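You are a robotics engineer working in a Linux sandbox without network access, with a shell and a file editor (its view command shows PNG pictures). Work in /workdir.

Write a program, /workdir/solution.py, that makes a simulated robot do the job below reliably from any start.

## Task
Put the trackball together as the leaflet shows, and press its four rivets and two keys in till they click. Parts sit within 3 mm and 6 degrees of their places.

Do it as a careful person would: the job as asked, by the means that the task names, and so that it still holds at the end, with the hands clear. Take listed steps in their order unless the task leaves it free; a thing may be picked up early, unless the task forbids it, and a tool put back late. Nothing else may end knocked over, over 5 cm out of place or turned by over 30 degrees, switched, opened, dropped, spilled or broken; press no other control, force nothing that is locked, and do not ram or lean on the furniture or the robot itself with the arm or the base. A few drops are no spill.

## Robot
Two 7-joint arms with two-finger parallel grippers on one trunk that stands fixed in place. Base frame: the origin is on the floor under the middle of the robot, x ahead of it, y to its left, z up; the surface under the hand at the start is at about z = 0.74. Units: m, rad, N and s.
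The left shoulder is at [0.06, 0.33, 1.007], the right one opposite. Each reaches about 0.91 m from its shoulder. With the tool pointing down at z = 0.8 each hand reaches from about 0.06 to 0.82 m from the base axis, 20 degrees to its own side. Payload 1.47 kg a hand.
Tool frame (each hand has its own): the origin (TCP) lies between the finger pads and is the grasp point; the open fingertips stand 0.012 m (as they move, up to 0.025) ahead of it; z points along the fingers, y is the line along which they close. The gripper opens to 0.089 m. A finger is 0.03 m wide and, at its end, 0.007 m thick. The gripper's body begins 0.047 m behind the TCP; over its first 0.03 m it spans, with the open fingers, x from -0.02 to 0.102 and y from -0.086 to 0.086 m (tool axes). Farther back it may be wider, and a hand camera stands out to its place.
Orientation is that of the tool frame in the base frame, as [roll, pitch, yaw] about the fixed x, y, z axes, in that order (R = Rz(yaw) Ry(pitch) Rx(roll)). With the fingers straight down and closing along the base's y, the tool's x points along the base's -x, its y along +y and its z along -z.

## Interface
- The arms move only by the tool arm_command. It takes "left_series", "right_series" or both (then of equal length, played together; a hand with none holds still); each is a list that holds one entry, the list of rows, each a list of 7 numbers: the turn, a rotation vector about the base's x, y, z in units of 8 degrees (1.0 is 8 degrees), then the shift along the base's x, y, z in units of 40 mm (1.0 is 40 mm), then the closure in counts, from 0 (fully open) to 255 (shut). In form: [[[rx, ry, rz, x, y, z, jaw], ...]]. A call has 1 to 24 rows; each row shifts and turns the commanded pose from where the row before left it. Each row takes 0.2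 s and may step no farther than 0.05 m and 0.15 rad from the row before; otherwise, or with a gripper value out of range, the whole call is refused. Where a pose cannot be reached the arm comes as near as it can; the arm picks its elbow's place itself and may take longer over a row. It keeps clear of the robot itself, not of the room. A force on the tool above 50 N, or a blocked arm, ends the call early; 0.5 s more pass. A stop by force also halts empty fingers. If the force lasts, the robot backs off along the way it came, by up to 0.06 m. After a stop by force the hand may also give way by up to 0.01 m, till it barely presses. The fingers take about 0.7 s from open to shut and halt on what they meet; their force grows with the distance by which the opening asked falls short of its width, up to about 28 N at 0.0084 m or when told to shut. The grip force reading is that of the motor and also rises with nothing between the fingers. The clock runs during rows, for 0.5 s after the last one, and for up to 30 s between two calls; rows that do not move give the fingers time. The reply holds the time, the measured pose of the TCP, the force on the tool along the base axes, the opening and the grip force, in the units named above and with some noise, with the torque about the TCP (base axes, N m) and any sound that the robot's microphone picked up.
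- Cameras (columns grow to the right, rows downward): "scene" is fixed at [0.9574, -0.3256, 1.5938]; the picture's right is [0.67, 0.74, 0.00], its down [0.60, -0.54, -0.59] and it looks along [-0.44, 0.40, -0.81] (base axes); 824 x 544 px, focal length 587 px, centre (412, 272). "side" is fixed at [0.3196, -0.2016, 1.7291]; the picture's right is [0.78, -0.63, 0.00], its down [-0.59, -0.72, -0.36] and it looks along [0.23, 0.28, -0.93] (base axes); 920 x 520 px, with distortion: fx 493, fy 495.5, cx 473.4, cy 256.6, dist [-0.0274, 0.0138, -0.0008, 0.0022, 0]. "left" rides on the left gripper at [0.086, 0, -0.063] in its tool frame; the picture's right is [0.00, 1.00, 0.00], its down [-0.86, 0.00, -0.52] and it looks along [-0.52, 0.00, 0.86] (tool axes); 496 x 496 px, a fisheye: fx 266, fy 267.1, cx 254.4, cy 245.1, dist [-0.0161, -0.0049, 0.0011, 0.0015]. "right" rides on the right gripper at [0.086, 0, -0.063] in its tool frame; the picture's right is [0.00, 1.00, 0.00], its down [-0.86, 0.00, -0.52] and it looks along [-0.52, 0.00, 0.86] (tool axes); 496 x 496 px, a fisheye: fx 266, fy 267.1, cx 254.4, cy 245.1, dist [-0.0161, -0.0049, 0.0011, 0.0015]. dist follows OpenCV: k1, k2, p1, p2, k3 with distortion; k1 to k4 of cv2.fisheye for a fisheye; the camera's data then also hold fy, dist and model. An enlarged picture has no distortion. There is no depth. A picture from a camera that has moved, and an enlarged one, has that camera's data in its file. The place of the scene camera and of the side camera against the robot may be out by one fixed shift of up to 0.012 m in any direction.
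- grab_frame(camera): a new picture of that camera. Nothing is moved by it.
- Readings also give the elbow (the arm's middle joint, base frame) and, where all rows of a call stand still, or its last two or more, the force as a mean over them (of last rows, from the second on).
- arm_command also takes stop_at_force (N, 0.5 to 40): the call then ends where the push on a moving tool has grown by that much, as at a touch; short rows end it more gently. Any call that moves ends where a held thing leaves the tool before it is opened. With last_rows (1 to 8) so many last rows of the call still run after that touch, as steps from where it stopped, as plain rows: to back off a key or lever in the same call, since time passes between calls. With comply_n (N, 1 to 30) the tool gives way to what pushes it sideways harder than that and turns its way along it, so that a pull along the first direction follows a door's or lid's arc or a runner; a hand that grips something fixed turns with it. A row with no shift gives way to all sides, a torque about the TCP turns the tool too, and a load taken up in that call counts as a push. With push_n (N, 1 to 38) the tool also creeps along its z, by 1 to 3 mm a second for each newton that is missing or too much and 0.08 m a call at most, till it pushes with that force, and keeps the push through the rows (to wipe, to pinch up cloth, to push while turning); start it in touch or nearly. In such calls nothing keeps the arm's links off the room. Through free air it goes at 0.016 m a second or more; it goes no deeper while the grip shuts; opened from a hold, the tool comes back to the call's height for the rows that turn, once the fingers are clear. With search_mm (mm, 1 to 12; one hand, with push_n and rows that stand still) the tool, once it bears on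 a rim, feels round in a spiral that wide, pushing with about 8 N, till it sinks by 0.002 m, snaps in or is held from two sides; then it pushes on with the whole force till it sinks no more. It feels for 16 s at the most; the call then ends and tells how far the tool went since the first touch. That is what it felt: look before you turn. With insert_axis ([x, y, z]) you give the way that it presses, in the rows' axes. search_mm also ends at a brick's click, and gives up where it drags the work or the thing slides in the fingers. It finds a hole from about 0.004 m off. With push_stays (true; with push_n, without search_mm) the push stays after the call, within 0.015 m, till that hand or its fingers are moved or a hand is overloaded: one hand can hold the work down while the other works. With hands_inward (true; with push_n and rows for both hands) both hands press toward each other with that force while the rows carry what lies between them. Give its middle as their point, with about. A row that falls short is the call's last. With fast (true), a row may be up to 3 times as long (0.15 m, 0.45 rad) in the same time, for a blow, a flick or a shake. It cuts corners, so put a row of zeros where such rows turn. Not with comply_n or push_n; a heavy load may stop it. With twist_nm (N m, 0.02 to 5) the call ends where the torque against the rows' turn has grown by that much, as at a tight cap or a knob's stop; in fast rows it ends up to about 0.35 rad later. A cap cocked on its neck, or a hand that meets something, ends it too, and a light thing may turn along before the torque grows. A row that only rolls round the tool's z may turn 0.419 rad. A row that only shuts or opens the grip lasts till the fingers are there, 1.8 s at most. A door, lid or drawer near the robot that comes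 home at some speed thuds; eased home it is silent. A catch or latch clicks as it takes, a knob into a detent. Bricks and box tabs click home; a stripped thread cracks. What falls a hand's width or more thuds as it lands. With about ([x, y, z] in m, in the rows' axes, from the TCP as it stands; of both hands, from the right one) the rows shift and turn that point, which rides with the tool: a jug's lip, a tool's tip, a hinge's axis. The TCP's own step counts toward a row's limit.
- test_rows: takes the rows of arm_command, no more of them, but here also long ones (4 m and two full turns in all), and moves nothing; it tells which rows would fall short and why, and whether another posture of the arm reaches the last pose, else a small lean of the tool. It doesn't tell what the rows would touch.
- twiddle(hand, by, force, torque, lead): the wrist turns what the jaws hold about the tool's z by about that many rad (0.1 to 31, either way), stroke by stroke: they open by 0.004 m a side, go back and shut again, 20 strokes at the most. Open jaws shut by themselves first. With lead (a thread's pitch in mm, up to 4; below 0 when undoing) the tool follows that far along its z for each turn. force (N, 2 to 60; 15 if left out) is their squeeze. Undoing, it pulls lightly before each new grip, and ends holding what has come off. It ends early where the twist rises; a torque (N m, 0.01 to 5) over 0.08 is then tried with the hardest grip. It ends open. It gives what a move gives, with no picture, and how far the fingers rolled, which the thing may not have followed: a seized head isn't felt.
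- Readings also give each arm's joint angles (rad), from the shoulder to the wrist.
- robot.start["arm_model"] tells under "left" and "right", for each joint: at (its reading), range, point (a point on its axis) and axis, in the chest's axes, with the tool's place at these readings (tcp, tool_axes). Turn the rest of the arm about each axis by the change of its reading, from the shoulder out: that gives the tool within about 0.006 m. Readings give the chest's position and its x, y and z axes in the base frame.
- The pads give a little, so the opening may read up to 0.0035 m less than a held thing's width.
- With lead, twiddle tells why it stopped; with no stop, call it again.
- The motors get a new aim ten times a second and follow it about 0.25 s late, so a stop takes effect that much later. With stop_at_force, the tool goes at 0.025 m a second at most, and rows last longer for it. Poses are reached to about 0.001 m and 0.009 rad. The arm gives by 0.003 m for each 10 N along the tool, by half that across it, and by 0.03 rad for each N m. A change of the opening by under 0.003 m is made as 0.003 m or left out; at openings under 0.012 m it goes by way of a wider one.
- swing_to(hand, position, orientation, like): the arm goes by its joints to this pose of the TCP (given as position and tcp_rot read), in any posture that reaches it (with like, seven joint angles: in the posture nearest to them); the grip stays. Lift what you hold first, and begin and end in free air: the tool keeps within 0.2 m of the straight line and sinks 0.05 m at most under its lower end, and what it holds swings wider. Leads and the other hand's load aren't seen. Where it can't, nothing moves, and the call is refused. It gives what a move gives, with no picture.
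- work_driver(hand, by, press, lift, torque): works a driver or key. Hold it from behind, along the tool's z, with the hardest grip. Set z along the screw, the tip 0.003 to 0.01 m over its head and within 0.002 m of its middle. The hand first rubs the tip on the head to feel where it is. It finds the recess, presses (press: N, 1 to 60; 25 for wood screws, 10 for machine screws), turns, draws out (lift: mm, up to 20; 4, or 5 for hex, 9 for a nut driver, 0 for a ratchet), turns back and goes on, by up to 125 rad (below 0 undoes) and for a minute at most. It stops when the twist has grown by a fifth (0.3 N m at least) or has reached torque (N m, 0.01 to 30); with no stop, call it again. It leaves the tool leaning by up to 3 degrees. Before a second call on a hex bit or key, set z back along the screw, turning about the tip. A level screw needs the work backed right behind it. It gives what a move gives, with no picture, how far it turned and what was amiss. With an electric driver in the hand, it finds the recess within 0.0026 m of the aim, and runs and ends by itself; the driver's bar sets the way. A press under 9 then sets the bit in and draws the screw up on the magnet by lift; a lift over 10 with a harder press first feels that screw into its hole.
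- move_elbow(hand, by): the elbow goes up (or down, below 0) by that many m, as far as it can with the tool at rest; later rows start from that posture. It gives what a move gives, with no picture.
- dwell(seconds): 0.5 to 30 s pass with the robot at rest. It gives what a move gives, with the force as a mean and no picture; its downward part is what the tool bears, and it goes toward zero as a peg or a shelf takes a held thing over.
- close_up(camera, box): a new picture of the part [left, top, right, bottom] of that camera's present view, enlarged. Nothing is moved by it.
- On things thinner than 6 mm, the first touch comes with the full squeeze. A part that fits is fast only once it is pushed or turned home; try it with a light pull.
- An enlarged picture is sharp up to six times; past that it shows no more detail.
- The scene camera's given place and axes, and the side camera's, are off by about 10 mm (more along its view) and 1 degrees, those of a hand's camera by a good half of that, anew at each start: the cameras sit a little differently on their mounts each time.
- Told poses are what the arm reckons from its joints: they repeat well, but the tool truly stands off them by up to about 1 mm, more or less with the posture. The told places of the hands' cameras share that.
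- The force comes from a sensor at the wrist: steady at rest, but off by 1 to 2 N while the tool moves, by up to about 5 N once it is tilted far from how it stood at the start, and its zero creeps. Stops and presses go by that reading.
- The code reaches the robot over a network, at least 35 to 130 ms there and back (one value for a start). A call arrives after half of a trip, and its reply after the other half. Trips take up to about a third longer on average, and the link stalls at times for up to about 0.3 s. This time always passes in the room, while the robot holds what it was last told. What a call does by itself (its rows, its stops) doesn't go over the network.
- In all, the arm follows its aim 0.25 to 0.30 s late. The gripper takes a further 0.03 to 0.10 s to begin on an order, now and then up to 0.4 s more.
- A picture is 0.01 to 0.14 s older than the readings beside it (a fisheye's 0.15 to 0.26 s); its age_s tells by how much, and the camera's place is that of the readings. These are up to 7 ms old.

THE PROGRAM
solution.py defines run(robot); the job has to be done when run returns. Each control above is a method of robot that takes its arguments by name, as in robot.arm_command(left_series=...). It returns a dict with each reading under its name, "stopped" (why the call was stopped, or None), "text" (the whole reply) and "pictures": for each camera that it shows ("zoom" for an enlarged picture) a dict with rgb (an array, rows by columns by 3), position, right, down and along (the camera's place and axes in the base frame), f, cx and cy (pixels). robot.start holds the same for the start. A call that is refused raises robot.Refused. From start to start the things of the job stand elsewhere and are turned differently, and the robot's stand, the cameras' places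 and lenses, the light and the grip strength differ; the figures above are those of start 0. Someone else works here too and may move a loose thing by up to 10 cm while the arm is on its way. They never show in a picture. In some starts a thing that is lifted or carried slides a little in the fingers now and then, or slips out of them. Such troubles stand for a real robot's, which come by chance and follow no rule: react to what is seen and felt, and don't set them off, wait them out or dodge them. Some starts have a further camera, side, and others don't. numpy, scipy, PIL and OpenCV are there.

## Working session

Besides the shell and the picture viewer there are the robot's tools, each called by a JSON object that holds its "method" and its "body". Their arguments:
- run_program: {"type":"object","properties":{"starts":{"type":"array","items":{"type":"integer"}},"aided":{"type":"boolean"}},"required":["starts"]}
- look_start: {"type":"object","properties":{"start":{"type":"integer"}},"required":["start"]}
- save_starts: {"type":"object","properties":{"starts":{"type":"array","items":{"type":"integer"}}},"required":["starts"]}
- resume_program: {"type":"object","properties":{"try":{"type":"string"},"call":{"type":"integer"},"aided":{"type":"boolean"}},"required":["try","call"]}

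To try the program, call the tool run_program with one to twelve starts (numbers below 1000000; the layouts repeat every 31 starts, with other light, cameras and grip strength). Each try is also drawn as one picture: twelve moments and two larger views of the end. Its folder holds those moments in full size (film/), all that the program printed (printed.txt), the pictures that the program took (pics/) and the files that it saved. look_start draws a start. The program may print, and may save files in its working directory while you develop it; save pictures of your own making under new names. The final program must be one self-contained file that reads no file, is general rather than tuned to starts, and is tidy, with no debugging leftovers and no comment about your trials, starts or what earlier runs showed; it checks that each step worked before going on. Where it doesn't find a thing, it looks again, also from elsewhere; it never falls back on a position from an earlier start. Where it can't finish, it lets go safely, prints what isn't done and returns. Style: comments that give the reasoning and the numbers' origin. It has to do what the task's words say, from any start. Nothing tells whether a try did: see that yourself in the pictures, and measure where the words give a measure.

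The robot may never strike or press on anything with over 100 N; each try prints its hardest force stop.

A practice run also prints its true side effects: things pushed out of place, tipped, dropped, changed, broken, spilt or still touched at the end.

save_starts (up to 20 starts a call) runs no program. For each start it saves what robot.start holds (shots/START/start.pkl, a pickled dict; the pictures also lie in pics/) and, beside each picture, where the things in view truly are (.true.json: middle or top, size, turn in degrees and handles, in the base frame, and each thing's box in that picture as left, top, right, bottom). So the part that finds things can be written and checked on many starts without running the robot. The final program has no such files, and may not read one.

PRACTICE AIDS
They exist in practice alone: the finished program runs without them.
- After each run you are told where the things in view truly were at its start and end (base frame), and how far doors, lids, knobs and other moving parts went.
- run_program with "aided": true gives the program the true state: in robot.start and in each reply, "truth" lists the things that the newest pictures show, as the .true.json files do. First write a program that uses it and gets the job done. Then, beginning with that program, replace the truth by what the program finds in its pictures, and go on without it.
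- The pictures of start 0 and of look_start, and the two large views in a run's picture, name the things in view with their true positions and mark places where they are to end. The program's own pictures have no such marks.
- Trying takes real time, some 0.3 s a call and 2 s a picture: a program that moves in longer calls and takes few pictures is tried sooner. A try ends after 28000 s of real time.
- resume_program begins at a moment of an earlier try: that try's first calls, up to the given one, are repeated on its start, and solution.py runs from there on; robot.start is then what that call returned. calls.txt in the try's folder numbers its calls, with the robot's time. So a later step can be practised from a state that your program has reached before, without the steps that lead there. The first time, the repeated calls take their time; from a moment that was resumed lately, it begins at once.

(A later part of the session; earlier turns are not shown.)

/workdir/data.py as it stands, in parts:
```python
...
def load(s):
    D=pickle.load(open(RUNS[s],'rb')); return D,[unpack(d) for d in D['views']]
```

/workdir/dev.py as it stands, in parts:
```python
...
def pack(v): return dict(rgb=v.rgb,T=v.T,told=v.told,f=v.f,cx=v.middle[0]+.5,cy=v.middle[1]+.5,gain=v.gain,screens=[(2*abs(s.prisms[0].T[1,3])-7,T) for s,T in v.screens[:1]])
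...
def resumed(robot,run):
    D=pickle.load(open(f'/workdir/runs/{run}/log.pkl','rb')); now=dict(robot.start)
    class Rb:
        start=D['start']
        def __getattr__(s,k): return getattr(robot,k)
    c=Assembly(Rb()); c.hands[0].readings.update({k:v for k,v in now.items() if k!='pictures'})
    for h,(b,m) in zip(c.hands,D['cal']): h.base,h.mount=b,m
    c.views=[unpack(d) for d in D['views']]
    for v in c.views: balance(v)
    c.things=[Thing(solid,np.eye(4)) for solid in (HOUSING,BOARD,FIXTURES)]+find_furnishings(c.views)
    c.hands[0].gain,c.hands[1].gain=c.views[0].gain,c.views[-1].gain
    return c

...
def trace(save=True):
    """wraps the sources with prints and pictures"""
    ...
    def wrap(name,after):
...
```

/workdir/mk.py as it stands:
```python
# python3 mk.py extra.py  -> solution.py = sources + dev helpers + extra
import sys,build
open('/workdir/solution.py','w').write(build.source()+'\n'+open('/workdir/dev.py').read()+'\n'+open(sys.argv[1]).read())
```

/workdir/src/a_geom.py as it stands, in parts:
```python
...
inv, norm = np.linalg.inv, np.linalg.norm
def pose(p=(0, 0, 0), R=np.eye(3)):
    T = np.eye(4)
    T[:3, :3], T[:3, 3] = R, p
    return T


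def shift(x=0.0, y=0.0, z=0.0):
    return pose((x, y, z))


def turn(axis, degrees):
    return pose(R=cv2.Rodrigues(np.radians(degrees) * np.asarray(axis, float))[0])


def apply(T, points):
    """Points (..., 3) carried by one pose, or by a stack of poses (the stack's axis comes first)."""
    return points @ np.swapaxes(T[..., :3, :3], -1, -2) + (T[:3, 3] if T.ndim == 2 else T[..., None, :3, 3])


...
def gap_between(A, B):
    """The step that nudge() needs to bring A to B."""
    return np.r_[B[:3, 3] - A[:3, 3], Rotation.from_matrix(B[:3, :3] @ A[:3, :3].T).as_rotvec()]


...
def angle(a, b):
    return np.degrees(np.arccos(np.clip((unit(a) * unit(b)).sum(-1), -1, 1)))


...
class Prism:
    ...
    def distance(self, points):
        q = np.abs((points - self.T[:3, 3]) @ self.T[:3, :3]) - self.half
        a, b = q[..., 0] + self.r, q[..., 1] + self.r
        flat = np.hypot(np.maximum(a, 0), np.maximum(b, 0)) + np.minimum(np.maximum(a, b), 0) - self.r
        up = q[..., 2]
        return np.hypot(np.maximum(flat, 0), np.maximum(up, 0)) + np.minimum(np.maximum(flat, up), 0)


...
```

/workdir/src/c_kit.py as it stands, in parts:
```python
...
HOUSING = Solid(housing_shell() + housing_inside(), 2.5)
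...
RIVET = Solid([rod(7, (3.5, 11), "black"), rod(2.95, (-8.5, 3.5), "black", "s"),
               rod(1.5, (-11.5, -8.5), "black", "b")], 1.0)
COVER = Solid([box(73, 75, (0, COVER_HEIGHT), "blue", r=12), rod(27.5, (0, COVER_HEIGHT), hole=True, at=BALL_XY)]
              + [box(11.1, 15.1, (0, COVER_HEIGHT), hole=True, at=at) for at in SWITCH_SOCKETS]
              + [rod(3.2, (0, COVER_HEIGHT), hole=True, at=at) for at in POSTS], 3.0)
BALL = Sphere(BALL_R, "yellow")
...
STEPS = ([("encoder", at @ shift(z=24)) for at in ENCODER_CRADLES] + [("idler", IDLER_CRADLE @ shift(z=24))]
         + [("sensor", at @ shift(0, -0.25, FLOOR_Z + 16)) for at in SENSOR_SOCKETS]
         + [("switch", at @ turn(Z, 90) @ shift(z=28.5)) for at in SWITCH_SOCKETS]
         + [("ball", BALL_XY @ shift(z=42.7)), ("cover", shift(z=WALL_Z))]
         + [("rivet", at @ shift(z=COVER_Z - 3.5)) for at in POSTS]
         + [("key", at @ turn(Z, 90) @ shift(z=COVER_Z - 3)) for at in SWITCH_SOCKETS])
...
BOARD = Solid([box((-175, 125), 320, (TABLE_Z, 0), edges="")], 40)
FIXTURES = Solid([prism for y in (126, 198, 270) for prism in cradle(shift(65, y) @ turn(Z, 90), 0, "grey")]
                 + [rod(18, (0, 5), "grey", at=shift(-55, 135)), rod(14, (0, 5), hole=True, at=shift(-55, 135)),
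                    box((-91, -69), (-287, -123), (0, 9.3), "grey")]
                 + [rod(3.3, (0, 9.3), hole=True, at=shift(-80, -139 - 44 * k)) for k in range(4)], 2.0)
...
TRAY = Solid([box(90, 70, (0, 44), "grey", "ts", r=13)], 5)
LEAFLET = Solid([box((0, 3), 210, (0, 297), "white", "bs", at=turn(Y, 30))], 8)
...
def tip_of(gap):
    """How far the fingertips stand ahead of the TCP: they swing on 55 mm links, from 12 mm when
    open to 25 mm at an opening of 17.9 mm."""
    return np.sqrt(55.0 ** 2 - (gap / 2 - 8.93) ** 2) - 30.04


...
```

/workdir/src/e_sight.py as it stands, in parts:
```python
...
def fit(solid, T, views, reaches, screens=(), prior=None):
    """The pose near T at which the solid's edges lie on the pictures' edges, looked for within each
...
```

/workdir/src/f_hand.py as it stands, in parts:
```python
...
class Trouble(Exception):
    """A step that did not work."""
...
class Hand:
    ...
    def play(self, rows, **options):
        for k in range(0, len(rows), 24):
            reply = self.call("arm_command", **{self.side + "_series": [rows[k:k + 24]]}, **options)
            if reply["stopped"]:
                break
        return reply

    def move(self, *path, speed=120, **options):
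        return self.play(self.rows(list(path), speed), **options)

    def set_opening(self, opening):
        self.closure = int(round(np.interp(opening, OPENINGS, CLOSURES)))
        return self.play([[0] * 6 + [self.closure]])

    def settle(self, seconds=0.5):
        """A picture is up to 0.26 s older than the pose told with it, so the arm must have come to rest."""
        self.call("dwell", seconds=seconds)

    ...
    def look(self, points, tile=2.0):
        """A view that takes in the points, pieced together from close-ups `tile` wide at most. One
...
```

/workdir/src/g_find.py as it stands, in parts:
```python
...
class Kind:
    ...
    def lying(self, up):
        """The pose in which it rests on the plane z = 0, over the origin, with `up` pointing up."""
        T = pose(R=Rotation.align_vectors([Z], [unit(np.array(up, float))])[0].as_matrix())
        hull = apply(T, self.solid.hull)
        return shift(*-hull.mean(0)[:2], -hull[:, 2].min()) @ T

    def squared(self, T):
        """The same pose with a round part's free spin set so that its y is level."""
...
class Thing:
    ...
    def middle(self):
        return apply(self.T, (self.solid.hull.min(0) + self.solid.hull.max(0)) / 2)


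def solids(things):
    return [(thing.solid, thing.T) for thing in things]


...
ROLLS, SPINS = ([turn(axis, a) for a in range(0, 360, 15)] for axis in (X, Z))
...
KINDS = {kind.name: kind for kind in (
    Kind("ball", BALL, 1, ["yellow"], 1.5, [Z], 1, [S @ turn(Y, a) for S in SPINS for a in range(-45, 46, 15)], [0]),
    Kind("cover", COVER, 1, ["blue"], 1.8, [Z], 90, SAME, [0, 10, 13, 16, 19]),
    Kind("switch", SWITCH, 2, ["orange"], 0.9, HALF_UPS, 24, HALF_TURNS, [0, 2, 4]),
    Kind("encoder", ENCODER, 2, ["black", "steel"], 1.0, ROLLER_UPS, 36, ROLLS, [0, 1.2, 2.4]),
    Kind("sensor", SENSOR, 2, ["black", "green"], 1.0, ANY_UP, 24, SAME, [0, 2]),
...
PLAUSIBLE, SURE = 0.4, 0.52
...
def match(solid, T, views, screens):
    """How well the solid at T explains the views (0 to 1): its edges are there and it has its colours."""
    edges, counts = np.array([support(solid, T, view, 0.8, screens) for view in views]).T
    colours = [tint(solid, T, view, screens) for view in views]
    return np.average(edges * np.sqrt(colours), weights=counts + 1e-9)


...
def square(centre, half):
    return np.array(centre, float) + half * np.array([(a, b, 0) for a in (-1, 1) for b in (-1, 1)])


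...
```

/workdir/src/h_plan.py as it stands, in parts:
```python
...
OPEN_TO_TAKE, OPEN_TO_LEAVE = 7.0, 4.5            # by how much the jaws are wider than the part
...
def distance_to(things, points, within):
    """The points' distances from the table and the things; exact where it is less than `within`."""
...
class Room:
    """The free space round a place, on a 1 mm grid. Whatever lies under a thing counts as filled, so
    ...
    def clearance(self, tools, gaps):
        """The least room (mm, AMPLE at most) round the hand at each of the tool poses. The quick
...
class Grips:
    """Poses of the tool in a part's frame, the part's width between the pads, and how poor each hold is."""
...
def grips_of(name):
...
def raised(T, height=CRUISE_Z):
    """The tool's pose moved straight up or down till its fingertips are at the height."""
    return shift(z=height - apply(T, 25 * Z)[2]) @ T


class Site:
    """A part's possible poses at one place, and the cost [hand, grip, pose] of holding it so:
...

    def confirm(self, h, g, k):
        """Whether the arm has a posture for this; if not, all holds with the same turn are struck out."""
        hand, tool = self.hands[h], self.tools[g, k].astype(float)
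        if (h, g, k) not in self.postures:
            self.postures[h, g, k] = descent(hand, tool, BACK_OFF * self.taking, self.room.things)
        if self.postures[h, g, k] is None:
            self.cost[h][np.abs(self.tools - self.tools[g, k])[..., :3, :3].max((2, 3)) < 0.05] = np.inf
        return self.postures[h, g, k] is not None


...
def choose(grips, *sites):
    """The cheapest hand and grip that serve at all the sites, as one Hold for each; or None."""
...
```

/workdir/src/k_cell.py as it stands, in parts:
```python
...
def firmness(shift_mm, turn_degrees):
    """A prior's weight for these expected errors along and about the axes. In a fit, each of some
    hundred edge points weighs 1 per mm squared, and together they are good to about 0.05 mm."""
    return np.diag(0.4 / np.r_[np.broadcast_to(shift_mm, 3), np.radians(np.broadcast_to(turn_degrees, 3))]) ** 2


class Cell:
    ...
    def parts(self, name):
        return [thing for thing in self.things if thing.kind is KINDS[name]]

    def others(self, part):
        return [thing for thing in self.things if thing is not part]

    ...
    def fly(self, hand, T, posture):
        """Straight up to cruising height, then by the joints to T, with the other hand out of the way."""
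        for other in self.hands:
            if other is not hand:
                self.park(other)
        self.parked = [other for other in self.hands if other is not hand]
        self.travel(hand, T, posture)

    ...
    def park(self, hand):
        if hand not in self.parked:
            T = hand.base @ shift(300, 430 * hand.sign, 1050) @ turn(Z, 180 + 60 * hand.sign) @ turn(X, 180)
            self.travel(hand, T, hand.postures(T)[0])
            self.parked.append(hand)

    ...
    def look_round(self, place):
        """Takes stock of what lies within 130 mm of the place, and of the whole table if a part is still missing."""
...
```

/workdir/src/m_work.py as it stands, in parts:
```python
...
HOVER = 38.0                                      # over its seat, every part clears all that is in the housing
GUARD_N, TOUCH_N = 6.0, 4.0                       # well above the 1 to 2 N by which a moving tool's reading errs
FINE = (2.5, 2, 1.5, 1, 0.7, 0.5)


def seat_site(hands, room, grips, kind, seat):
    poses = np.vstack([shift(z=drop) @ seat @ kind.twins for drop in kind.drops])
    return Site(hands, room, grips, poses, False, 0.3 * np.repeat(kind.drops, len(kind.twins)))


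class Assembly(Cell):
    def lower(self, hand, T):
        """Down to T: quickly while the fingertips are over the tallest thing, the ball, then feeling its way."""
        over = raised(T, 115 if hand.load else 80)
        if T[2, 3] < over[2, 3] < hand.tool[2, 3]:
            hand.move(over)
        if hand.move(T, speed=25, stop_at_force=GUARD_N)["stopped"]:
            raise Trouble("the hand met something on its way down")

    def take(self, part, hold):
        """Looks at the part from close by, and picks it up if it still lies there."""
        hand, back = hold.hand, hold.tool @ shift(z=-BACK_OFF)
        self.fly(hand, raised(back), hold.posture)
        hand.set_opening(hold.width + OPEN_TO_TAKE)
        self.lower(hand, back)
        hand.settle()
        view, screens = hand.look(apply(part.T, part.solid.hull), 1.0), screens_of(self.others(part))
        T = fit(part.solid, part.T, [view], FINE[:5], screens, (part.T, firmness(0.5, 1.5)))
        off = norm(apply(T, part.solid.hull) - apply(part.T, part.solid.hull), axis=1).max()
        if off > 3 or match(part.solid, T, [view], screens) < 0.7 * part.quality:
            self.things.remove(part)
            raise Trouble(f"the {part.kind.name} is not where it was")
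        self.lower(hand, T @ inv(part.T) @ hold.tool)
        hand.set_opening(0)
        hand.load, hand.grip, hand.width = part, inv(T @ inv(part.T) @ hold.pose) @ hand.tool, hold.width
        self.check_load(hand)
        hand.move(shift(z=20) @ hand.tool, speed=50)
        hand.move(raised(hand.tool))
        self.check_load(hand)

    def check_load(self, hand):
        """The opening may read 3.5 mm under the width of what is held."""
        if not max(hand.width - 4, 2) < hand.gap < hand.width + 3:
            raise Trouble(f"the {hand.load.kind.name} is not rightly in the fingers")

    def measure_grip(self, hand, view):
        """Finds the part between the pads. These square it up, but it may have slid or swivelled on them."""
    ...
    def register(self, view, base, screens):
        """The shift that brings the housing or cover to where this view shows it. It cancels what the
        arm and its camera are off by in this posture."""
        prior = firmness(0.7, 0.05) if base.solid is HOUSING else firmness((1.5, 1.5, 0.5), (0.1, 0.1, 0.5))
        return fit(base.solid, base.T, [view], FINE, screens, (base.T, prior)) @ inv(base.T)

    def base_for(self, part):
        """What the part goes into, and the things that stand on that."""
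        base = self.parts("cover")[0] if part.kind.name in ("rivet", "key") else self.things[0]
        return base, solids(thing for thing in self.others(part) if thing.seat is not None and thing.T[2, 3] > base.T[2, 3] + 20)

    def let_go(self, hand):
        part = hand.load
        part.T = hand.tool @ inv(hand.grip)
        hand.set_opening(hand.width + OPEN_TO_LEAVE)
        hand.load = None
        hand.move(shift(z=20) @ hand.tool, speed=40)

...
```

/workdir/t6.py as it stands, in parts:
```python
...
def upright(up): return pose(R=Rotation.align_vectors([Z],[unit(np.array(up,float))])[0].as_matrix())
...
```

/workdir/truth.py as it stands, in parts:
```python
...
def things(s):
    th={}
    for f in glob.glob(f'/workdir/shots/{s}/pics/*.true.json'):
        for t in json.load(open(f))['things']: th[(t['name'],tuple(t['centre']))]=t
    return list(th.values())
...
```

```bash
cd /workdir && python3 - <<'E'
s=open('/workdir/src/m_work.py').read()
s=s[:s.index("    def let_go(")]+'''    def let_go(self, hand, away):
        """Opens the jaws just enough, and draws back by the step `away`."""
        hand.load.T = hand.tool @ inv(hand.grip)
        hand.set_opening(max(hand.width, hand.gap) + OPEN_TO_LEAVE)
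        hand.load = None
        hand.move(pose(away) @ hand.tool, speed=40)

    def lay_down(self, hold):
        """Lets the part go once it, or a finger, touches down."""
        hand, part = hold.hand, hold.hand.load
        self.fly(hand, raised(hold.tool), hold.posture)
        self.check_load(hand, roughly=True)
        self.lower(hand, shift(z=20) @ hold.tool)
        hand.move(shift(z=-0.7) @ hold.tool, speed=15, stop_at_force=TOUCH_N)
        self.let_go(hand, -30 * hand.tool[:3, 2])
        part.T = hold.pose

    def put_in(self, hold, seat):
        """Sets the held part into its seat and lets it go; returns the height over the seat at which it did."""
        hand, part = hold.hand, hold.hand.load
        base, screens = self.base_for(part)
        for _ in range(3):
            self.fly(hand, raised(hold.tool), hold.posture)
            self.check_load(hand)
            self.lower(hand, shift(z=HOVER + seat[2, 3] - hold.pose[2, 3]) @ hold.tool)
            hand.settle()
            view = hand.look(np.vstack([apply(hand.tool @ inv(hand.grip), part.solid.hull), square(seat[:3, 3], 30)]), 1.0)
            self.measure_grip(hand, view)
            if hold.room.clearance(np.array([hold.pose @ hand.grip]), np.array([hand.width + OPEN_TO_LEAVE]))[0] > 0.3:
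                break
            grips = Grips([(hand.grip, hand.width, 0)])
            holds = choose(grips, seat_site([hand], hold.room, grips, part.kind, seat))
            if not holds:
                raise Trouble(f"the {part.kind.name} sits so in the fingers that it cannot be put in")
            hold = holds[0]
        frame = self.register(view, base, screens + [(part.solid, hand.tool @ inv(hand.grip))])
        target = frame @ hold.pose @ hand.grip
        hand.move(shift(z=hand.tool[2, 3] - target[2, 3] - 4) @ target, speed=25)
        hand.move(target, speed=15, stop_at_force=TOUCH_N)
        if hand.tool[2, 3] > target[2, 3] + 1.5:
            # It bears on the rim of its seat, whose play is no more than the arm's steps of half a millimetre.
            hand.play([[0] * 6 + [hand.closure]] * 2, push_n=8, search_mm=3, insert_axis=(-hand.base[2, :3]).tolist())
        self.check_load(hand)
        self.let_go(hand, 20 * Z)
        return (inv(frame) @ part.T)[2, 3] - seat[2, 3]

    def inspect(self, hand, part, seat):
        """Looks at a part that has just been let go, and finds its pose if it is near its seat."""
        base, screens = self.base_for(part)
        hand.move(shift(z=20) @ hand.tool @ shift(z=-25), speed=80)
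        hand.settle()
        view = hand.look(np.vstack([apply(seat, part.solid.hull), square(seat[:3, 3], 30)]), 1.0)
        view.T = inv(self.register(view, base, screens + [(part.solid, seat)])) @ view.T
        screens = screens + solids([base]) * (part.solid is not COVER)
        fits = [fit(part.solid, T, [view], (4, 3) + FINE, screens, (T, firmness(0.7, 4)))
                for T in (shift(z=proud) @ seat for proud in PROUD.get(part.kind.name, [0]))]
        quality, part.T = max(((match(part.solid, T, [view], screens), T) for T in fits), key=lambda result: result[0])
        return quality

    def press(self, part, seat):
        """Presses a rivet or key straight down with the shut fingertips."""
        top = pose(apply(part.T, part.solid.hull[:, 2].max() * Z))
        grips = Grips([(turn(Y, 180 + pitch) @ shift(15 * np.sign(pitch), 0, -tip_of(0.0)), 0.0, abs(pitch) / 10)
                       for pitch in range(-40, 41, 10)])
        down = pose(apply(seat, part.solid.hull[:, 2].max() * Z))
        holds = choose(grips, Site(self.hands, Room(self.others(part), top[:3, 3]), grips, down @ np.array(SPINS), False))
        if not holds:
            raise Trouble(f"the {part.kind.name} cannot be reached to press it")
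        hand, tool = holds[0].hand, top @ inv(down) @ holds[0].tool
        self.fly(hand, raised(tool), holds[0].posture)
        hand.set_opening(0)
        self.lower(hand, shift(z=5) @ tool)
        for force in (3, 5, 5, 5, 5, 5, 5):
            hand.move(shift(z=-12) @ hand.tool, speed=5, stop_at_force=force)
            print('press', (hand.tool @ inv(holds[0].tool))[:3, 3], hand.readings[hand.side + "_ft_force"])
        hand.move(shift(z=25) @ hand.tool, speed=40)
'''
s=s.replace('''    def check_load(self, hand):
        """The opening may read 3.5 mm under the width of what is held."""
        if not max(hand.width - 4, 2) < hand.gap < hand.width + 3:''','''    def check_load(self, hand, roughly=False):
        """The opening may read 3.5 mm under the width of what is held."""
        if hand.gap < 1.2 or not (roughly or hand.width - 4 < hand.gap < hand.width + 3):''')
s=s.replace('''FINE = (2.5''','''PROUD = {"rivet": [0, 2.5, 5], "key": [0, 2.5, 5]}
FINE = (2.5''')
open('/workdir/src/m_work.py','w').write(s)
s=open('/workdir/src/h_plan.py').read()
s=s.replace('''    def confirm(self, h, g, k):
        """Whether the arm has a posture for this; if not, all holds with the same turn are struck out."""
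''','''    def only(self, k):
        """The site with its k-th pose alone."""
        site = copy.copy(self)
        site.poses, site.tools, site.cost, site.postures = self.poses[k:k + 1], self.tools[:, k:k + 1], self.cost[..., k:k + 1], {}
        return site

    def confirm(self, h, g, k):
        """Whether the arm has a posture for this; if not, all holds with the same turn are struck out."""
''')
s+='''

def seat_site(hands, room, grips, kind, seat):
    poses = np.vstack([shift(z=drop) @ seat @ kind.twins for drop in kind.drops])
    return Site(hands, room, grips, poses, False, 0.3 * np.repeat(kind.drops, len(kind.twins)))


# What points up when a part is laid down to be taken anew. An encoder leans by 7 degrees on its wheel.
# A key found upside down is laid on a side first, where it leans by 15 degrees on its flange.
RESTS = {"rivet": [[X]], "encoder": [[(0.12, 0, 1)]], "key": [[Z], [(1, 0, 0.27), (0, 1, 0.27)]]}


def free_spots(part, others):
    """A few places on the board with room round them, at its near edge and on the part's side if may be."""
    spots = np.array([(x, y, 0) for x in range(-145, 100, 15) for y in range(-285, 290, 15)], float)
    room = distance_to([thing for thing in others if thing.solid is not BOARD], spots + 90 * Z, 200)
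    for thing in others:
        if thing.solid is not BOARD:
            room = np.minimum(room, thing.solid.distance(apply(inv(thing.T), spots + 5 * Z)))
    merit = np.minimum(room - part.kind.size, 50) - 0.06 * norm(spots - (-130, 0.6 * part.middle[1], 0), axis=1)
    merit[BOARD.distance(spots + np.sign(spots) * 0.6 * part.kind.size) > 0] = -np.inf
    for _ in range(4):
        spot = spots[merit.argmax()]
        merit[norm(spots - spot, axis=1) < 70] = -np.inf
        yield spot


def plan_rest(hands, grips, part, others, source, goal):
    """Holds for laying the part down so that it can then be taken for the goal; failing that, so that it
    is at least nearer to upright. Without a goal, for laying it anywhere else."""
    kind, fallback = part.kind, None
    for ups, spot in itertools.product(RESTS.get(kind.name, [[Z]]), free_spots(part, others)):
        poses = np.array([pose(spot) @ turn(Z, yaw) @ kind.lying(up) for up in ups for yaw in range(0, 360, 15)])
        lifted = apply(shift(z=6) @ poses, part.solid.face[::5, :3])
        poses = poses[distance_to(others, lifted, 10).min(1) > 4]
        if not len(poses) or (goal is None and norm((spot - part.middle)[:2]) < 60):
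            continue
        rest = Site(hands, Room(others, spot), grips, poses, True)
        first, second = ((grips.cost[:, None] + site.cost.min(2)[..., None] + rest.cost).min((0, 1)) for site in (source, goal or source))
        total = first + np.minimum(second, 100)
        for k in [k for k in np.argsort(total)[:8] if np.isfinite(total[k])]:
            holds = choose(grips, source, rest.only(k))
            if holds and (goal is None or choose(grips, rest.only(k), goal)):
                return holds
            if holds and not fallback and poses[k, 2, 2] > part.T[2, 2] + 0.3:
                fallback = holds
    return fallback
'''
open('/workdir/src/h_plan.py','w').write(s)
s=open('/workdir/src/m_work.py').read()
s=s.replace(s[s.index("def seat_site("):s.index("class Assembly")],"")
open('/workdir/src/m_work.py','w').write(s)
s=open('/workdir/src/a_geom.py').read()
open('/workdir/src/a_geom.py','w').write("import copy\n"+s)
E
cat > src/n_job.py <<'E'


# ----------------------------------------------------------------------------------------------
# The job: the leaflet's steps in their order, each checked, and tried again if it did not work.
# ----------------------------------------------------------------------------------------------

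TRIES = 9                                         # for one step, before the job is given up


def off_seat(part, seat):
    """How far the part is from its seat: sideways and upward (mm), and in degrees."""
    step = part.T[:3, 3] - seat[:3, 3]
    if len(part.kind.twins) <= 2:
        return norm(step[:2]), step[2], min(np.degrees(norm(gap_between(part.T @ twin, seat)[3:])) for twin in part.kind.twins)
    axis = 2 if part.solid is RIVET else 0
    return norm(step[:2]), step[2], angle((part.T @ part.kind.twins)[:, :3, axis], seat[:3, axis]).min()


def sits(part, seat):
    """Whether the part is in its seat by well under the 3 mm and 6 degrees that are allowed. A rivet or
    key that is yet to be pressed stands proud, and may lean in its hole."""
    aside, up, turned = off_seat(part, seat)
    if part.kind.name in PROUD:
        return aside < 2.5 and -2 < up < max(PROUD[part.kind.name]) + 2 and turned < 12
    return aside < 2.2 and abs(up) < 1.8 and (turned < 4.5 or part.solid is BALL)


class Job(Assembly):
    def __init__(self, robot):
        super().__init__(robot)
        self.done, self.failed_grips, self.last_pick = {}, [], None

    def seat(self, step):
        """Rivets and keys go into the cover as it lies, within its play on the posts."""
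        name, seat = STEPS[step]
        if name not in PROUD:
            return seat
        cover = self.parts("cover")[0].T
        return shift(*cover[:2, 3]) @ turn(Z, np.degrees(np.arctan2(cover[1, 0], cover[0, 0]))) @ seat

    def grips_for(self, name):
        """The kind's grips, those like one that has failed made dearer."""
        grips = copy.copy(grips_of(name))
        for failed in [T for kind, T in self.failed_grips if kind == name]:
            grips.cost = grips.cost + 1.5 * np.exp(-norm((grips.T - failed)[:, :3] * (1, 1, 1, 0.1), axis=(1, 2)))
        return grips

    def source(self, part, grips):
        return Site(self.hands, Room(self.others(part), part.middle), grips, part.T @ part.kind.twins, True)

    def pick(self, part, hold):
        self.last_pick = (part, hold)
        self.take(part, hold)

    def do_step(self, step):
        """One move toward the step: it puts a part in, or lays it down better, or clears a neighbour away."""
        name, seat = STEPS[step][0], self.seat(step)
        loose = [part for part in self.parts(name) if part.seat is None]
        if not loose:
            self.last_pick = None
            raise Trouble(f"no {name} is to be seen")
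        part = next((part for part in loose if sits(part, seat)), None)
        if part is None:
            grips, plans = self.grips_for(name), []
            for part in loose:
                if not plans or norm(part.middle[:2]) < 130 or norm(plans[-1][0].middle[:2]) < 130:
                    goal = seat_site(self.hands, Room(self.others(part), seat[:3, 3]), grips, part.kind, seat)
                source = self.source(part, grips)
                plans.append((part, source, goal, choose(grips, source, goal)))
            direct = [(part, holds) for part, _, _, holds in plans if holds]
            if not direct:
                return self.rearrange(plans, grips)
            # A part that lies in the housing or on the cover is in the way of the others.
            part, (here, there) = min(direct, key=lambda plan: plan[1][0].cost + plan[1][1].cost - 20 * (np.abs(plan[0].middle[:2]).max() < 75))
            self.pick(part, here)
            height = self.put_in(there, seat)
            quality = self.inspect(there.hand, part, seat)
            if height > there.pose[2, 3] - seat[2, 3] + 2 or quality < SURE or not sits(part, seat):
                self.things.remove(part)
                raise Trouble(f"the {name} does not seem to sit in its place")
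        if name in PROUD:
            self.press(part, seat)
        if name != "cover":
            part.T = seat
        part.seat, self.done[step] = seat, part

    def rearrange(self, plans, grips):
        for part, source, goal, _ in plans:
            holds = plan_rest(self.hands, grips, part, self.others(part), source, goal)
            if holds:
                self.pick(part, holds[0])
                return self.lay_down(holds[1])
        stuck = plans[0][0]
        neighbours = [(norm(thing.middle - stuck.middle) - thing.kind.size, k) for k, thing in enumerate(self.things)
                      if thing.kind and thing.seat is None and thing is not stuck]
        for part in [self.things[k] for distance, k in sorted(neighbours) if distance < 90]:
            grips = self.grips_for(part.kind.name)
            holds = plan_rest(self.hands, grips, part, self.others(part), self.source(part, grips), None)
            if holds:
                self.pick(part, holds[0])
                return self.lay_down(holds[1])
        self.last_pick = None
        raise Trouble(f"the {stuck.kind.name} cannot be gripped where it lies")

    def free_hands(self):
        """Puts what a hand still holds back where it was taken from. Returns where to look for it."""
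        hand = min(self.hands, key=lambda hand: hand.tool[2, 3] - 1000 * bool(hand.load))
        part = hand.load
        if part:
            hold = self.last_pick[1]
            self.things.remove(part)
            try:
                if hand.gap > 1.2 and norm(hand.tool[:3, 3] - hold.tool[:3, 3]) > 5:
                    self.lay_down(hold)
            except Trouble as trouble:
                print(trouble)
            if hand.load:
                self.let_go(hand, 20 * Z)
        return apply(hand.tool, 20 * Z)

    def assemble(self):
        tries = [0] * len(STEPS)
        while len(self.done) < len(STEPS):
            step = min(set(range(len(STEPS))) - set(self.done))
            tries[step] += 1
            if tries[step] > TRIES:
                return
            try:
                self.do_step(step)
            except Trouble as trouble:
                print(f"step {step + 1}: {trouble}")
                if self.last_pick:
                    self.failed_grips.append((self.last_pick[0].kind.name, self.last_pick[1].grip))
                self.look_round(self.free_hands())
E
cat >> dev.py <<'E'
    d0=Job.do_step
    def do_step(c,step):
        print('== step',step,STEPS[step][0],'t',c.hands[0].readings['time_s'],'call',CALLS[0],'cpu',round(time.process_time()),flush=True)
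        save_state(c); return d0(c,step)
    Job.do_step=do_step
    call0=Hand.call
    def call(h,*a,**k):
        CALLS[0]+=1; return call0(h,*a,**k)
    Hand.call=call
    wrap('put_in',lambda c,r,pre,hold,seat: print('  let go at',r,'planned',round(hold.pose[2,3]-seat[2,3],1),'lean',round(angle(hold.tool[:3,2],-Z))))
    wrap('lay_down',lambda c,r,pre,hold: print('  laid down',hold.pose[:3,3],r or ''))
    ts=Job.take_stock
    def take_stock(c,views,centre,half):
        before=list(c.things); ts(c,views,centre,half)
        print('  stock: gone',[t.kind.name for t in before if t not in c.things],'new',[(t.kind.name,t.middle.round().tolist(),round(float(t.quality),2),int(angle(t.T[:3,2],Z))) for t in c.things if t not in before],flush=True)
        if len(before)>6: pickle.dump([pack(v) for v in views],open(f'views{CALLS[0]}.pkl','wb'))
    Job.take_stock=take_stock
CALLS=[0]
SOLIDS=[HOUSING,BOARD,FIXTURES,TRAY,LEAFLET]
def save_state(c):
    pickle.dump(dict(things=[(t.kind.name if t.kind else SOLIDS.index(t.solid),t.T,t.quality,t.seat) for t in c.things],done={k:c.things.index(t) for k,t in c.done.items()},
        hands=[(h.base,h.mount,h.gain,h.closure,h in c.parked) for h in c.hands],failed=c.failed_grips),open(f'state{CALLS[0]}.pkl','wb'))
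def load_state(c,path):
    S=pickle.load(open(path,'rb')); c.things=[]
    for k,T,q,seat in S['things']:
        t=Thing(KINDS[k].solid,T,KINDS[k],q) if k in KINDS else Thing(SOLIDS[k],T); t.seat=seat; c.things.append(t)
    c.done={k:c.things[i] for k,i in S['done'].items()}; c.failed_grips=S['failed']
    for h,(b,m,g,cl,p) in zip(c.hands,S['hands']): h.base,h.mount,h.gain,h.closure=b,m,g,cl
    c.parked=[h for h,x in zip(c.hands,S['hands']) if x[4]]
E
sed -i 's/c=Assembly(Rb())/c=Job(Rb())/; s/print(.  inspect.,r,/print("  inspect",round(r,2),np.array(off_seat(part,seat)),/' dev.py
cat > r3.py <<'E'
def run(robot):
    c=resumed(robot,'016_start1'); s=1; trace(); c.parked=list(c.hands); CALLS[0]=73
    c.things+=[Thing(KINDS[k].solid,KINDS[k].squared(T),KINDS[k],.65) for k,T in pickle.load(open(f'/workdir/v/found{s}.pkl','rb'))]
    c.assemble()
    for h in c.hands: c.park(h)
E
python3 mk.py r3.py
```

```text
(no output)
```

{"method": "resume_program", "body": {"try": "016_start1", "call": 73}}

```text
start 1: the program ran to its end; ended at 1758 s after 1184 calls; force stops 0; side effects: none; picture: runs/022_start1/film.png
truly, at the start (base frame, m): encoder roller middle [0.475, 0.231, 0.76], turned 77.0 degrees; encoder roller middle [0.773, 0.248, 0.75], turned 98.0 degrees; idler roller middle [0.557, 0.091, 0.758], turned -6.0 degrees; optical sensor middle [0.733, 0.032, 0.766], turned 12.0 degrees; optical sensor middle [0.738, -0.046, 0.766], turned -91.0 degrees; click switch middle [0.722, -0.007, 0.76], turned -18.0 degrees; click switch middle [0.551, 0.299, 0.76], turned -150.0 degrees; yellow ball middle [0.499, -0.075, 0.779], turned -82.0 degrees; trackball cover middle [0.667, -0.317, 0.766], turned -56.0 degrees; push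 rivet middle [0.58, -0.177, 0.757], turned -120.0 degrees; push rivet middle [0.602, -0.124, 0.757], turned -11.0 degrees; push rivet middle [0.509, -0.144, 0.757], turned 113.0 degrees; push rivet middle [0.521, -0.359, 0.745], turned 81.0 degrees; click key middle [0.664, -0.146, 0.76], turned -121.0 degrees; click key middle [0.504, -0.282, 0.76], turned 141.0 degrees; trackball housing middle [0.62, -0.01, 0.777], turned -90.0 degrees
truly, at the end (base frame, m): encoder roller middle [0.657, -0.018, 0.774], turned -90.0 degrees; encoder roller middle [0.624, 0.016, 0.774], turned -180.0 degrees; idler roller middle [0.606, -0.034, 0.774], turned -45.0 degrees; optical sensor middle [0.604, 0.032, 0.773], turned 0.0 degrees; optical sensor middle [0.672, -0.037, 0.773], turned -90.0 degrees; click switch middle [0.569, 0.021, 0.78], turned -90.0 degrees; click switch middle [0.568, -0.039, 0.78], turned 90.0 degrees; yellow ball middle [0.627, -0.014, 0.792], turned -127.0 degrees; trackball cover middle [0.62, -0.01, 0.79], turned -90.0 degrees; push rivet middle [0.559, 0.054, 0.805], turned 146.0 degrees; push rivet middle [0.602, -0.123, 0.757], turned 77.0 degrees; push rivet middle [0.51, -0.144, 0.757], turned 37.0 degrees; push rivet middle [0.558, -0.072, 0.805], turned -126.0 degrees; click key middle [0.664, -0.146, 0.76], turned -121.0 degrees; click key middle [0.504, -0.282, 0.76], turned 141.0 degrees
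0.21 -0.26  0.25 -0.   -0.06 -0.05]
  let go at 4.390953856806291 planned 5.0 lean 20
  frame [ 0.1  -0.24  0.1  -0.   -0.03 -0.15]
  inspect 0.87 [0.76 1.4  0.83] pic 41
    [1462.8] l {'stop_at_force': 3} row 9 (left hand): the force on the tool changed by as much as w [] tip [-61.45  63.22  66.06] gap 0.0
press [0.12 0.4  1.82] [-0.2, -1.0, 1.1]
    [1464.5] l {'stop_at_force': 5} row 6 (left hand): the force on the tool changed by as much as w [] tip [-61.45  63.52  66.06] gap 0.0
press [0.11 0.7  1.82] [-0.3, -0.6, 1.3]
    [1466.1] l {'stop_at_force': 5} row 5 (left hand): the force on the tool changed by as much as w [] tip [-61.35  63.32  66.06] gap 0.0
press [0.22 0.5  1.82] [0.0, -0.7, 1.3]
    [1467.9] l {'stop_at_force': 5} row 6 (left hand): the force on the tool changed by as much as w [] tip [-61.45  63.42  66.06] gap 0.0
press [0.11 0.6  1.82] [-0.2, -0.7, 1.4]
    [1469.6] l {'stop_at_force': 5} row 6 (left hand): the force on the tool changed by as much as w [] tip [-61.35  63.32  66.06] gap 0.0
press [0.22 0.5  1.82] [0.0, -0.6, 1.4]
    [1471.4] l {'stop_at_force': 5} row 6 (left hand): the force on the tool changed by as much as w [] tip [-61.45  63.42  66.06] gap 0.0
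press [0.11 0.6  1.82] [-0.3, -0.5, 1.4]
    [1473.2] l {'stop_at_force': 5} row 6 (left hand): the force on the tool changed by as much as w [] tip [-61.35  63.32  66.06] gap 0.0
press [0.22 0.5  1.82] [-0.5, -0.6, 1.3]
== step 11 rivet t 1474.6 call 1128 cpu 225
step 12: the rivet cannot be gripped where it lies
  stock: gone [] new []
== step 11 rivet t 1507.4 call 1143 cpu 235
step 12: the rivet cannot be gripped where it lies
  stock: gone [] new []
== step 11 rivet t 1536.5 call 1156 cpu 243
step 12: the rivet cannot be gripped where it lies
  stock: gone [] new []
== step 11 rivet t 1565.9 call 1169 cpu 252
step 12: the rivet cannot be gripped where it lies
  stock: gone [] new []
== step 11 rivet t 1597.0 call 1184 cpu 259
step 12: the rivet cannot be gripped where it lies
  stock: gone [] new []
== step 11 rivet t 1629.0 call 1198 cpu 268
step 12: the rivet cannot be gripped where it lies
  stock: gone [] new []
== step 11 rivet t 1661.0 call 1213 cpu 276
step 12: the rivet cannot be gripped where it lies
  stock: gone [] new []
== step 11 rivet t 1692.3 call 1227 cpu 286
step 12: the rivet cannot be gripped where it lies
  stock: gone [] new []
== step 11 rivet t 1725.0 call 1242 cpu 294
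step 12: the rivet cannot be gripped where it lies
  stock: gone [] new []
```

```bash
cd /workdir; cat > show.sh <<'E'
#!/bin/bash
# compact view of a run's prints
grep -v "^  frame" runs/$1/printed.txt | sed "s/the force on the tool changed by as much as w/FORCE/; s/(left hand): //; s/(right hand): //; s/'insert_axis': \[[^]]*\]//; s/'stop_at_force'/F/; s/  */ /g; s/\(\.[0-9][0-9]\)[0-9]*/\1/g" | cut -c1-${2:-170}
E
chmod +x show.sh; ./show.sh 022_start1 | grep -v "F: 5" | head -135
```

```text
== step 0 encoder t 61.4 call 73 cpu 1
 took left 41.1 gap 41.3 lean 7 pic 0 
 held [-1.09 -0.44 -0.37 -0.35 0.01 -0.04] 0.88 pic 1
 let go at 0.18 planned 0.0 lean 15
 inspect 0.88 [0.52 0.1 0.01] pic 2
== step 1 encoder t 99.0 call 97 cpu 3
 took left 41.1 gap 41.3 lean 16 pic 3 
 held [-0.25 0.47 -0.23 0.42 -0.21 0.35] 0.82 pic 4
 let go at 1.06 planned 1.2 lean 0
 inspect 0.88 [ 0.34 -0.09 0.06] pic 5
== step 2 idler t 135.6 call 121 cpu 4
 took right 34.2 gap 34.0 lean 15 pic 6 
 held [ 0.62 0.82 -0.18 -0.16 -0.06 0.1 ] 0.81 pic 7
 let go at 0.42 planned 1.2 lean 15
 inspect 0.83 [ 0.49 -0.29 0.06] pic 8
== step 3 sensor t 176.5 call 146 cpu 6
 took right 22.0 gap 22.0 lean 15 pic 9 
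 held [-0.77 -0.53 -0.08 0.26 -0.55 0.04] 0.74 pic 10
 [205.7] r {F: 4.0} row 12 the force on the tool changed by as much as [] tip [ 65.45 -26.2 32.98] gap 22.0
 [213.0] r {'push_n': 8, 'search_mm': 3, } row 2 it sank and bears again, or is held from two ['the right tool went since the first touch: [-0.00, -0.00, 0.00]'] tip [ 64
 let go at -0.29 planned 0.0 lean 15
 inspect 0.87 [ 0.41 -0.18 1.34] pic 11
== step 4 sensor t 217.8 call 170 cpu 9
 took left 22.0 gap 22.0 lean 15 pic 12 
 held [-0.34 1.42 -0.25 -0.37 0.9 0.26] 0.82 pic 13
 [256.1] l {F: 4.0} row 12 the force on the tool changed by as much as [] tip [-16.42 47.92 33.06] gap 22.0
 [266.6] l {'push_n': 8, 'search_mm': 3, } row 2 it sank and bears again, or is held from two ['the left tool went since the first touch: [-0.00, 0.00, 0.00]'] tip [-16.8
 let go at 0.26 planned 0.0 lean 15
 inspect 0.78 [ 1.13 -1.02 7.18] pic 14
step 5: the sensor does not seem to sit in its place
 stock: gone ['rivet', 'rivet'] new [('sensor', [-16.0, 42.0, 23.0], 0.64, 0)]
 stock: gone [] new [('rivet', [-18.0, -113.0, 7.0], 0.71, 88), ('rivet', [-40.0, -169.0, 7.0], 0.68, 88)]
== step 4 sensor t 344.8 call 277 cpu 23
== step 5 switch t 344.8 call 277 cpu 23
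 took left 12 gap 12.0 lean 1 pic 15 
 held [-0.66 0.85 -0.14 0. -0.83 0.02] 0.68 pic 16
 [383.3] l {F: 4.0} row 11 the force on the tool changed by as much as [] tip [-51.99 -23.76 36.28] gap 12.0
 [390.4] l {'push_n': 8, 'search_mm': 3, } row 2 it sank and bears again, or is held from two ['the left tool went since the first touch: [-0.00, 0.00, -0.00]'] tip [-52.
 let go at 1.23 planned 0.0 lean 0
 inspect 0.88 [0.32 0.31 1.87] pic 17
== step 6 switch t 395.1 call 302 cpu 26
 took left 12 gap 12.0 lean 15 pic 18 
 held [-6.02 -1.12 -6.24 -0.03 7.55 0.01] 0.61 pic 19
 held [ 2.03 0.25 9.72 -0.03 -5.1 0.09] 0.54 pic 20
 let go at 3.75 planned 2.0 lean 15
 inspect 0.87 [0.67 0.43 2.16] pic 21
== step 7 ball t 437.5 call 331 cpu 27
 took right 57.0 gap 56.8 lean 0 pic 22 
 held [ 0.9 0.33 0.18 0. 0. -0. ] 0.84 pic 23
 let go at 0.21 planned 0.0 lean 0
 inspect 0.94 [0.31 0.24 0. ] pic 24
== step 8 cover t 475.6 call 355 cpu 30
 [491.1] r {F: 6.0} row 10 the force on the tool changed by as much as [] tip [ 18.86 -326.49 36.87] gap 36.7
 took right 29.8 gap 36.7 lean 30 pic 25 the hand met something on its way down
step 9: the hand met something on its way down
 stock: gone ['rivet', 'rivet'] new []
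 stock: gone ['rivet'] new [('rivet', [-110.0, -134.0, 7.0], 0.71, 89), ('rivet', [-40.0, -169.0, 7.0], 0.69, 89), ('rivet', [-18.0, -113.0, 7.0], 0.67, 88)]
== step 8 cover t 566.5 call 444 cpu 44
 [582.3] r {F: 6.0} row 10 the force on the tool changed by as much as [] tip [ 21.92 -323.21 37.18] gap 36.7
 took right 29.8 gap 36.7 lean 20 pic 26 the hand met something on its way down
step 9: the hand met something on its way down
 stock: gone ['key', 'rivet', 'rivet'] new []
 stock: gone [] new [('rivet', [-18.0, -113.0, 7.0], 0.71, 88), ('rivet', [-40.0, -169.0, 7.0], 0.7, 88), ('key', [44.0, -136.0, 10.0], 0.57, 1)]
== step 8 cover t 670.7 call 533 cpu 67
 took right 29.8 gap 0.0 lean 20 pic 27 the cover is not rightly in the fingers
step 9: the cover is not rightly in the fingers
 stock: gone ['rivet', 'rivet'] new [('cover', [53.0, -316.0, 15.0], 0.76, 5)]
 stock: gone ['cover'] new [('cover', [54.0, -316.0, 16.0], 0.75, 5), ('rivet', [-18.0, -113.0, 7.0], 0.69, 87), ('rivet', [-40.0, -169.0, 7.0], 0.68, 88)]
== step 8 cover t 768.5 call 626 cpu 81
 [787.6] r {F: 6.0} row 11 the force on the tool changed by as much as [] tip [ -2.51 -362.58 32.78] gap 36.7
 took right 29.8 gap 36.7 lean 18 pic 28 the hand met something on its way down
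step 9: the hand met something on its way down
 stock: gone ['cover', 'rivet', 'rivet'] new [('cover', [53.0, -316.0, 15.0], 0.76, 5), ('rivet', [-40.0, -328.0, 4.0], 0.43, 151)]
 stock: gone ['cover', 'rivet'] new [('cover', [54.0, -316.0, 16.0], 0.75, 5), ('rivet', [-18.0, -113.0, 7.0], 0.7, 87), ('rivet', [-40.0, -169.0, 7.0], 0.69, 89)]
== step 8 cover t 863.7 call 714 cpu 96
 [881.3] r {F: 6.0} row 11 the force on the tool changed by as much as [] tip [ 29.95 -335.68 34.73] gap 36.7
 took right 29.8 gap 36.7 lean 23 pic 29 the hand met something on its way down
step 9: the hand met something on its way down
 stock: gone ['key', 'cover', 'rivet', 'rivet'] new []
 stock: gone [] new [('cover', [54.0, -316.0, 16.0], 0.75, 5), ('rivet', [-18.0, -113.0, 7.0], 0.7, 87), ('rivet', [-40.0, -169.0, 7.0], 0.69, 88), ('key', [44.0, -136.0,
== step 8 cover t 960.3 call 802 cpu 116
 [978.6] r {F: 6.0} row 10 the force on the tool changed by as much as [] tip [ 26.55 -337.87 33.88] gap 36.7
 took right 29.8 gap 36.7 lean 33 pic 30 the hand met something on its way down
step 9: the hand met something on its way down
 stock: gone ['rivet', 'rivet', 'key'] new []
 stock: gone [] new [('rivet', [-18.0, -113.0, 7.0], 0.7, 87), ('rivet', [-40.0, -169.0, 7.0], 0.68, 88), ('key', [44.0, -136.0, 11.0], 0.57, 1)]
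== step 8 cover t 1064.4 call 891 cpu 137
 took right 29.8 gap 28.8 lean 18 pic 31 
 held [ 0.33 -0.39 -0.39 0.16 -0.07 0. ] 0.8 pic 32
 [1096.6] r {F: 4.0} row 11 the force on the tool changed by as much as [] tip [-70.19 0.44 61.24] gap 28.8
 let go at 0.84 planned 0.0 lean 20
 inspect 0.89 [0.34 0.15 0.05] pic 33
== step 9 rivet t 1101.2 call 918 cpu 139
 took right 14 gap 14.0 lean 60 pic 34 
 held [ 1.37 0.21 1.54 -0.12 2.24 0.03] 0.84 pic 35
 [1141.2] r {F: 4.0} row 10 the force on the tool changed by as much as [] tip [-67.21 -67.55 65.78] gap 13.5
 [1148.9] r {'push_n': 8, 'search_mm': 3, } row 2 it sank and bears again, or is held from two ['the right tool went since the first touch: [0.00, 0.00, 0.00]'] tip [-66.
 let go at 0.88 planned 3.0 lean 10
 inspect 0.76 [0.71 0.51 0.23] pic 36
 [1168.9] r {F: 3} row 4 the force on the tool changed by as much as [] tip [-60.89 -63.4 67.56] gap 0.0
press [ 0.34 -0.02 3.21] [-0.1, -0.3, 0.6]
press [0.54 0.08 3.21] [-0.2, -0.3, 0.9]
press [0.54 0.08 3.21] [-0.1, -0.4, 0.8]
press [0.54 0.18 3.21] [-0.1, -0.4, 0.9]
press [0.54 0.18 3.21] [-0.2, -0.3, 0.9]
press [0.54 0.18 3.21] [-0.1, -0.2, 1.0]
press [0.54 0.18 3.21] [-0.2, -0.3, 0.8]
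== step 10 rivet t 1179.8 call 959 cpu 145
 took right 14 gap 13.5 lean 1 pic 37 
 [1224.1] r {F: 4.0} row 7 the force on the tool changed by as much as [] tip [-157.46 -72.84 3.82] gap 13.5
 laid down [-146.24 -61.24 6.94] 
== step 10 rivet t 1226.6 call 977 cpu 159
 took left 14 gap 13.5 lean 0 pic 38 
 laid down [-146.24 43.76 6.94] 
== step 10 rivet t 1274.4 call 995 cpu 173
step 11: the rivet cannot be gripped where it lies
 stock: gone [] new []
== step 10 rivet t 1309.7 call 1009 cpu 187
step 11: the rivet cannot be gripped where it lies
 stock: gone ['key', 'rivet'] new [('rivet', [-145.0, 43.0, 7.0], 0.68, 87)]
 stock: gone [] new [('key', [-116.0, -272.0, 10.0], 0.61, 0)]
== step 10 rivet t 1399.3 call 1089 cpu 220
 took left 14 gap 13.5 lean 67 pic 39 
 held [-1.77 -0.46 -0.89 0. -0.51 -0. ] 0.89 pic 40
 let go at 4.39 planned 5.0 lean 20
 inspect 0.87 [0.76 1.4 0.83] pic 41
 [1462.8] l {F: 3} row 9 FORCE [] tip [-61.45 63.22 66.06] gap 0.0
press [0.12 0.4 1.82] [-0.2, -1.0, 1.1]
press [0.11 0.7 1.82] [-0.3, -0.6, 1.3]
press [0.22 0.5 1.82] [0.0, -0.7, 1.3]
press [0.11 0.6 1.82] [-0.2, -0.7, 1.4]
press [0.22 0.5 1.82] [0.0, -0.6, 1.4]
press [0.11 0.6 1.82] [-0.3, -0.5, 1.4]
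press [0.22 0.5 1.82] [-0.5, -0.6, 1.3]
== step 11 rivet t 1474.6 call 1128 cpu 225
```

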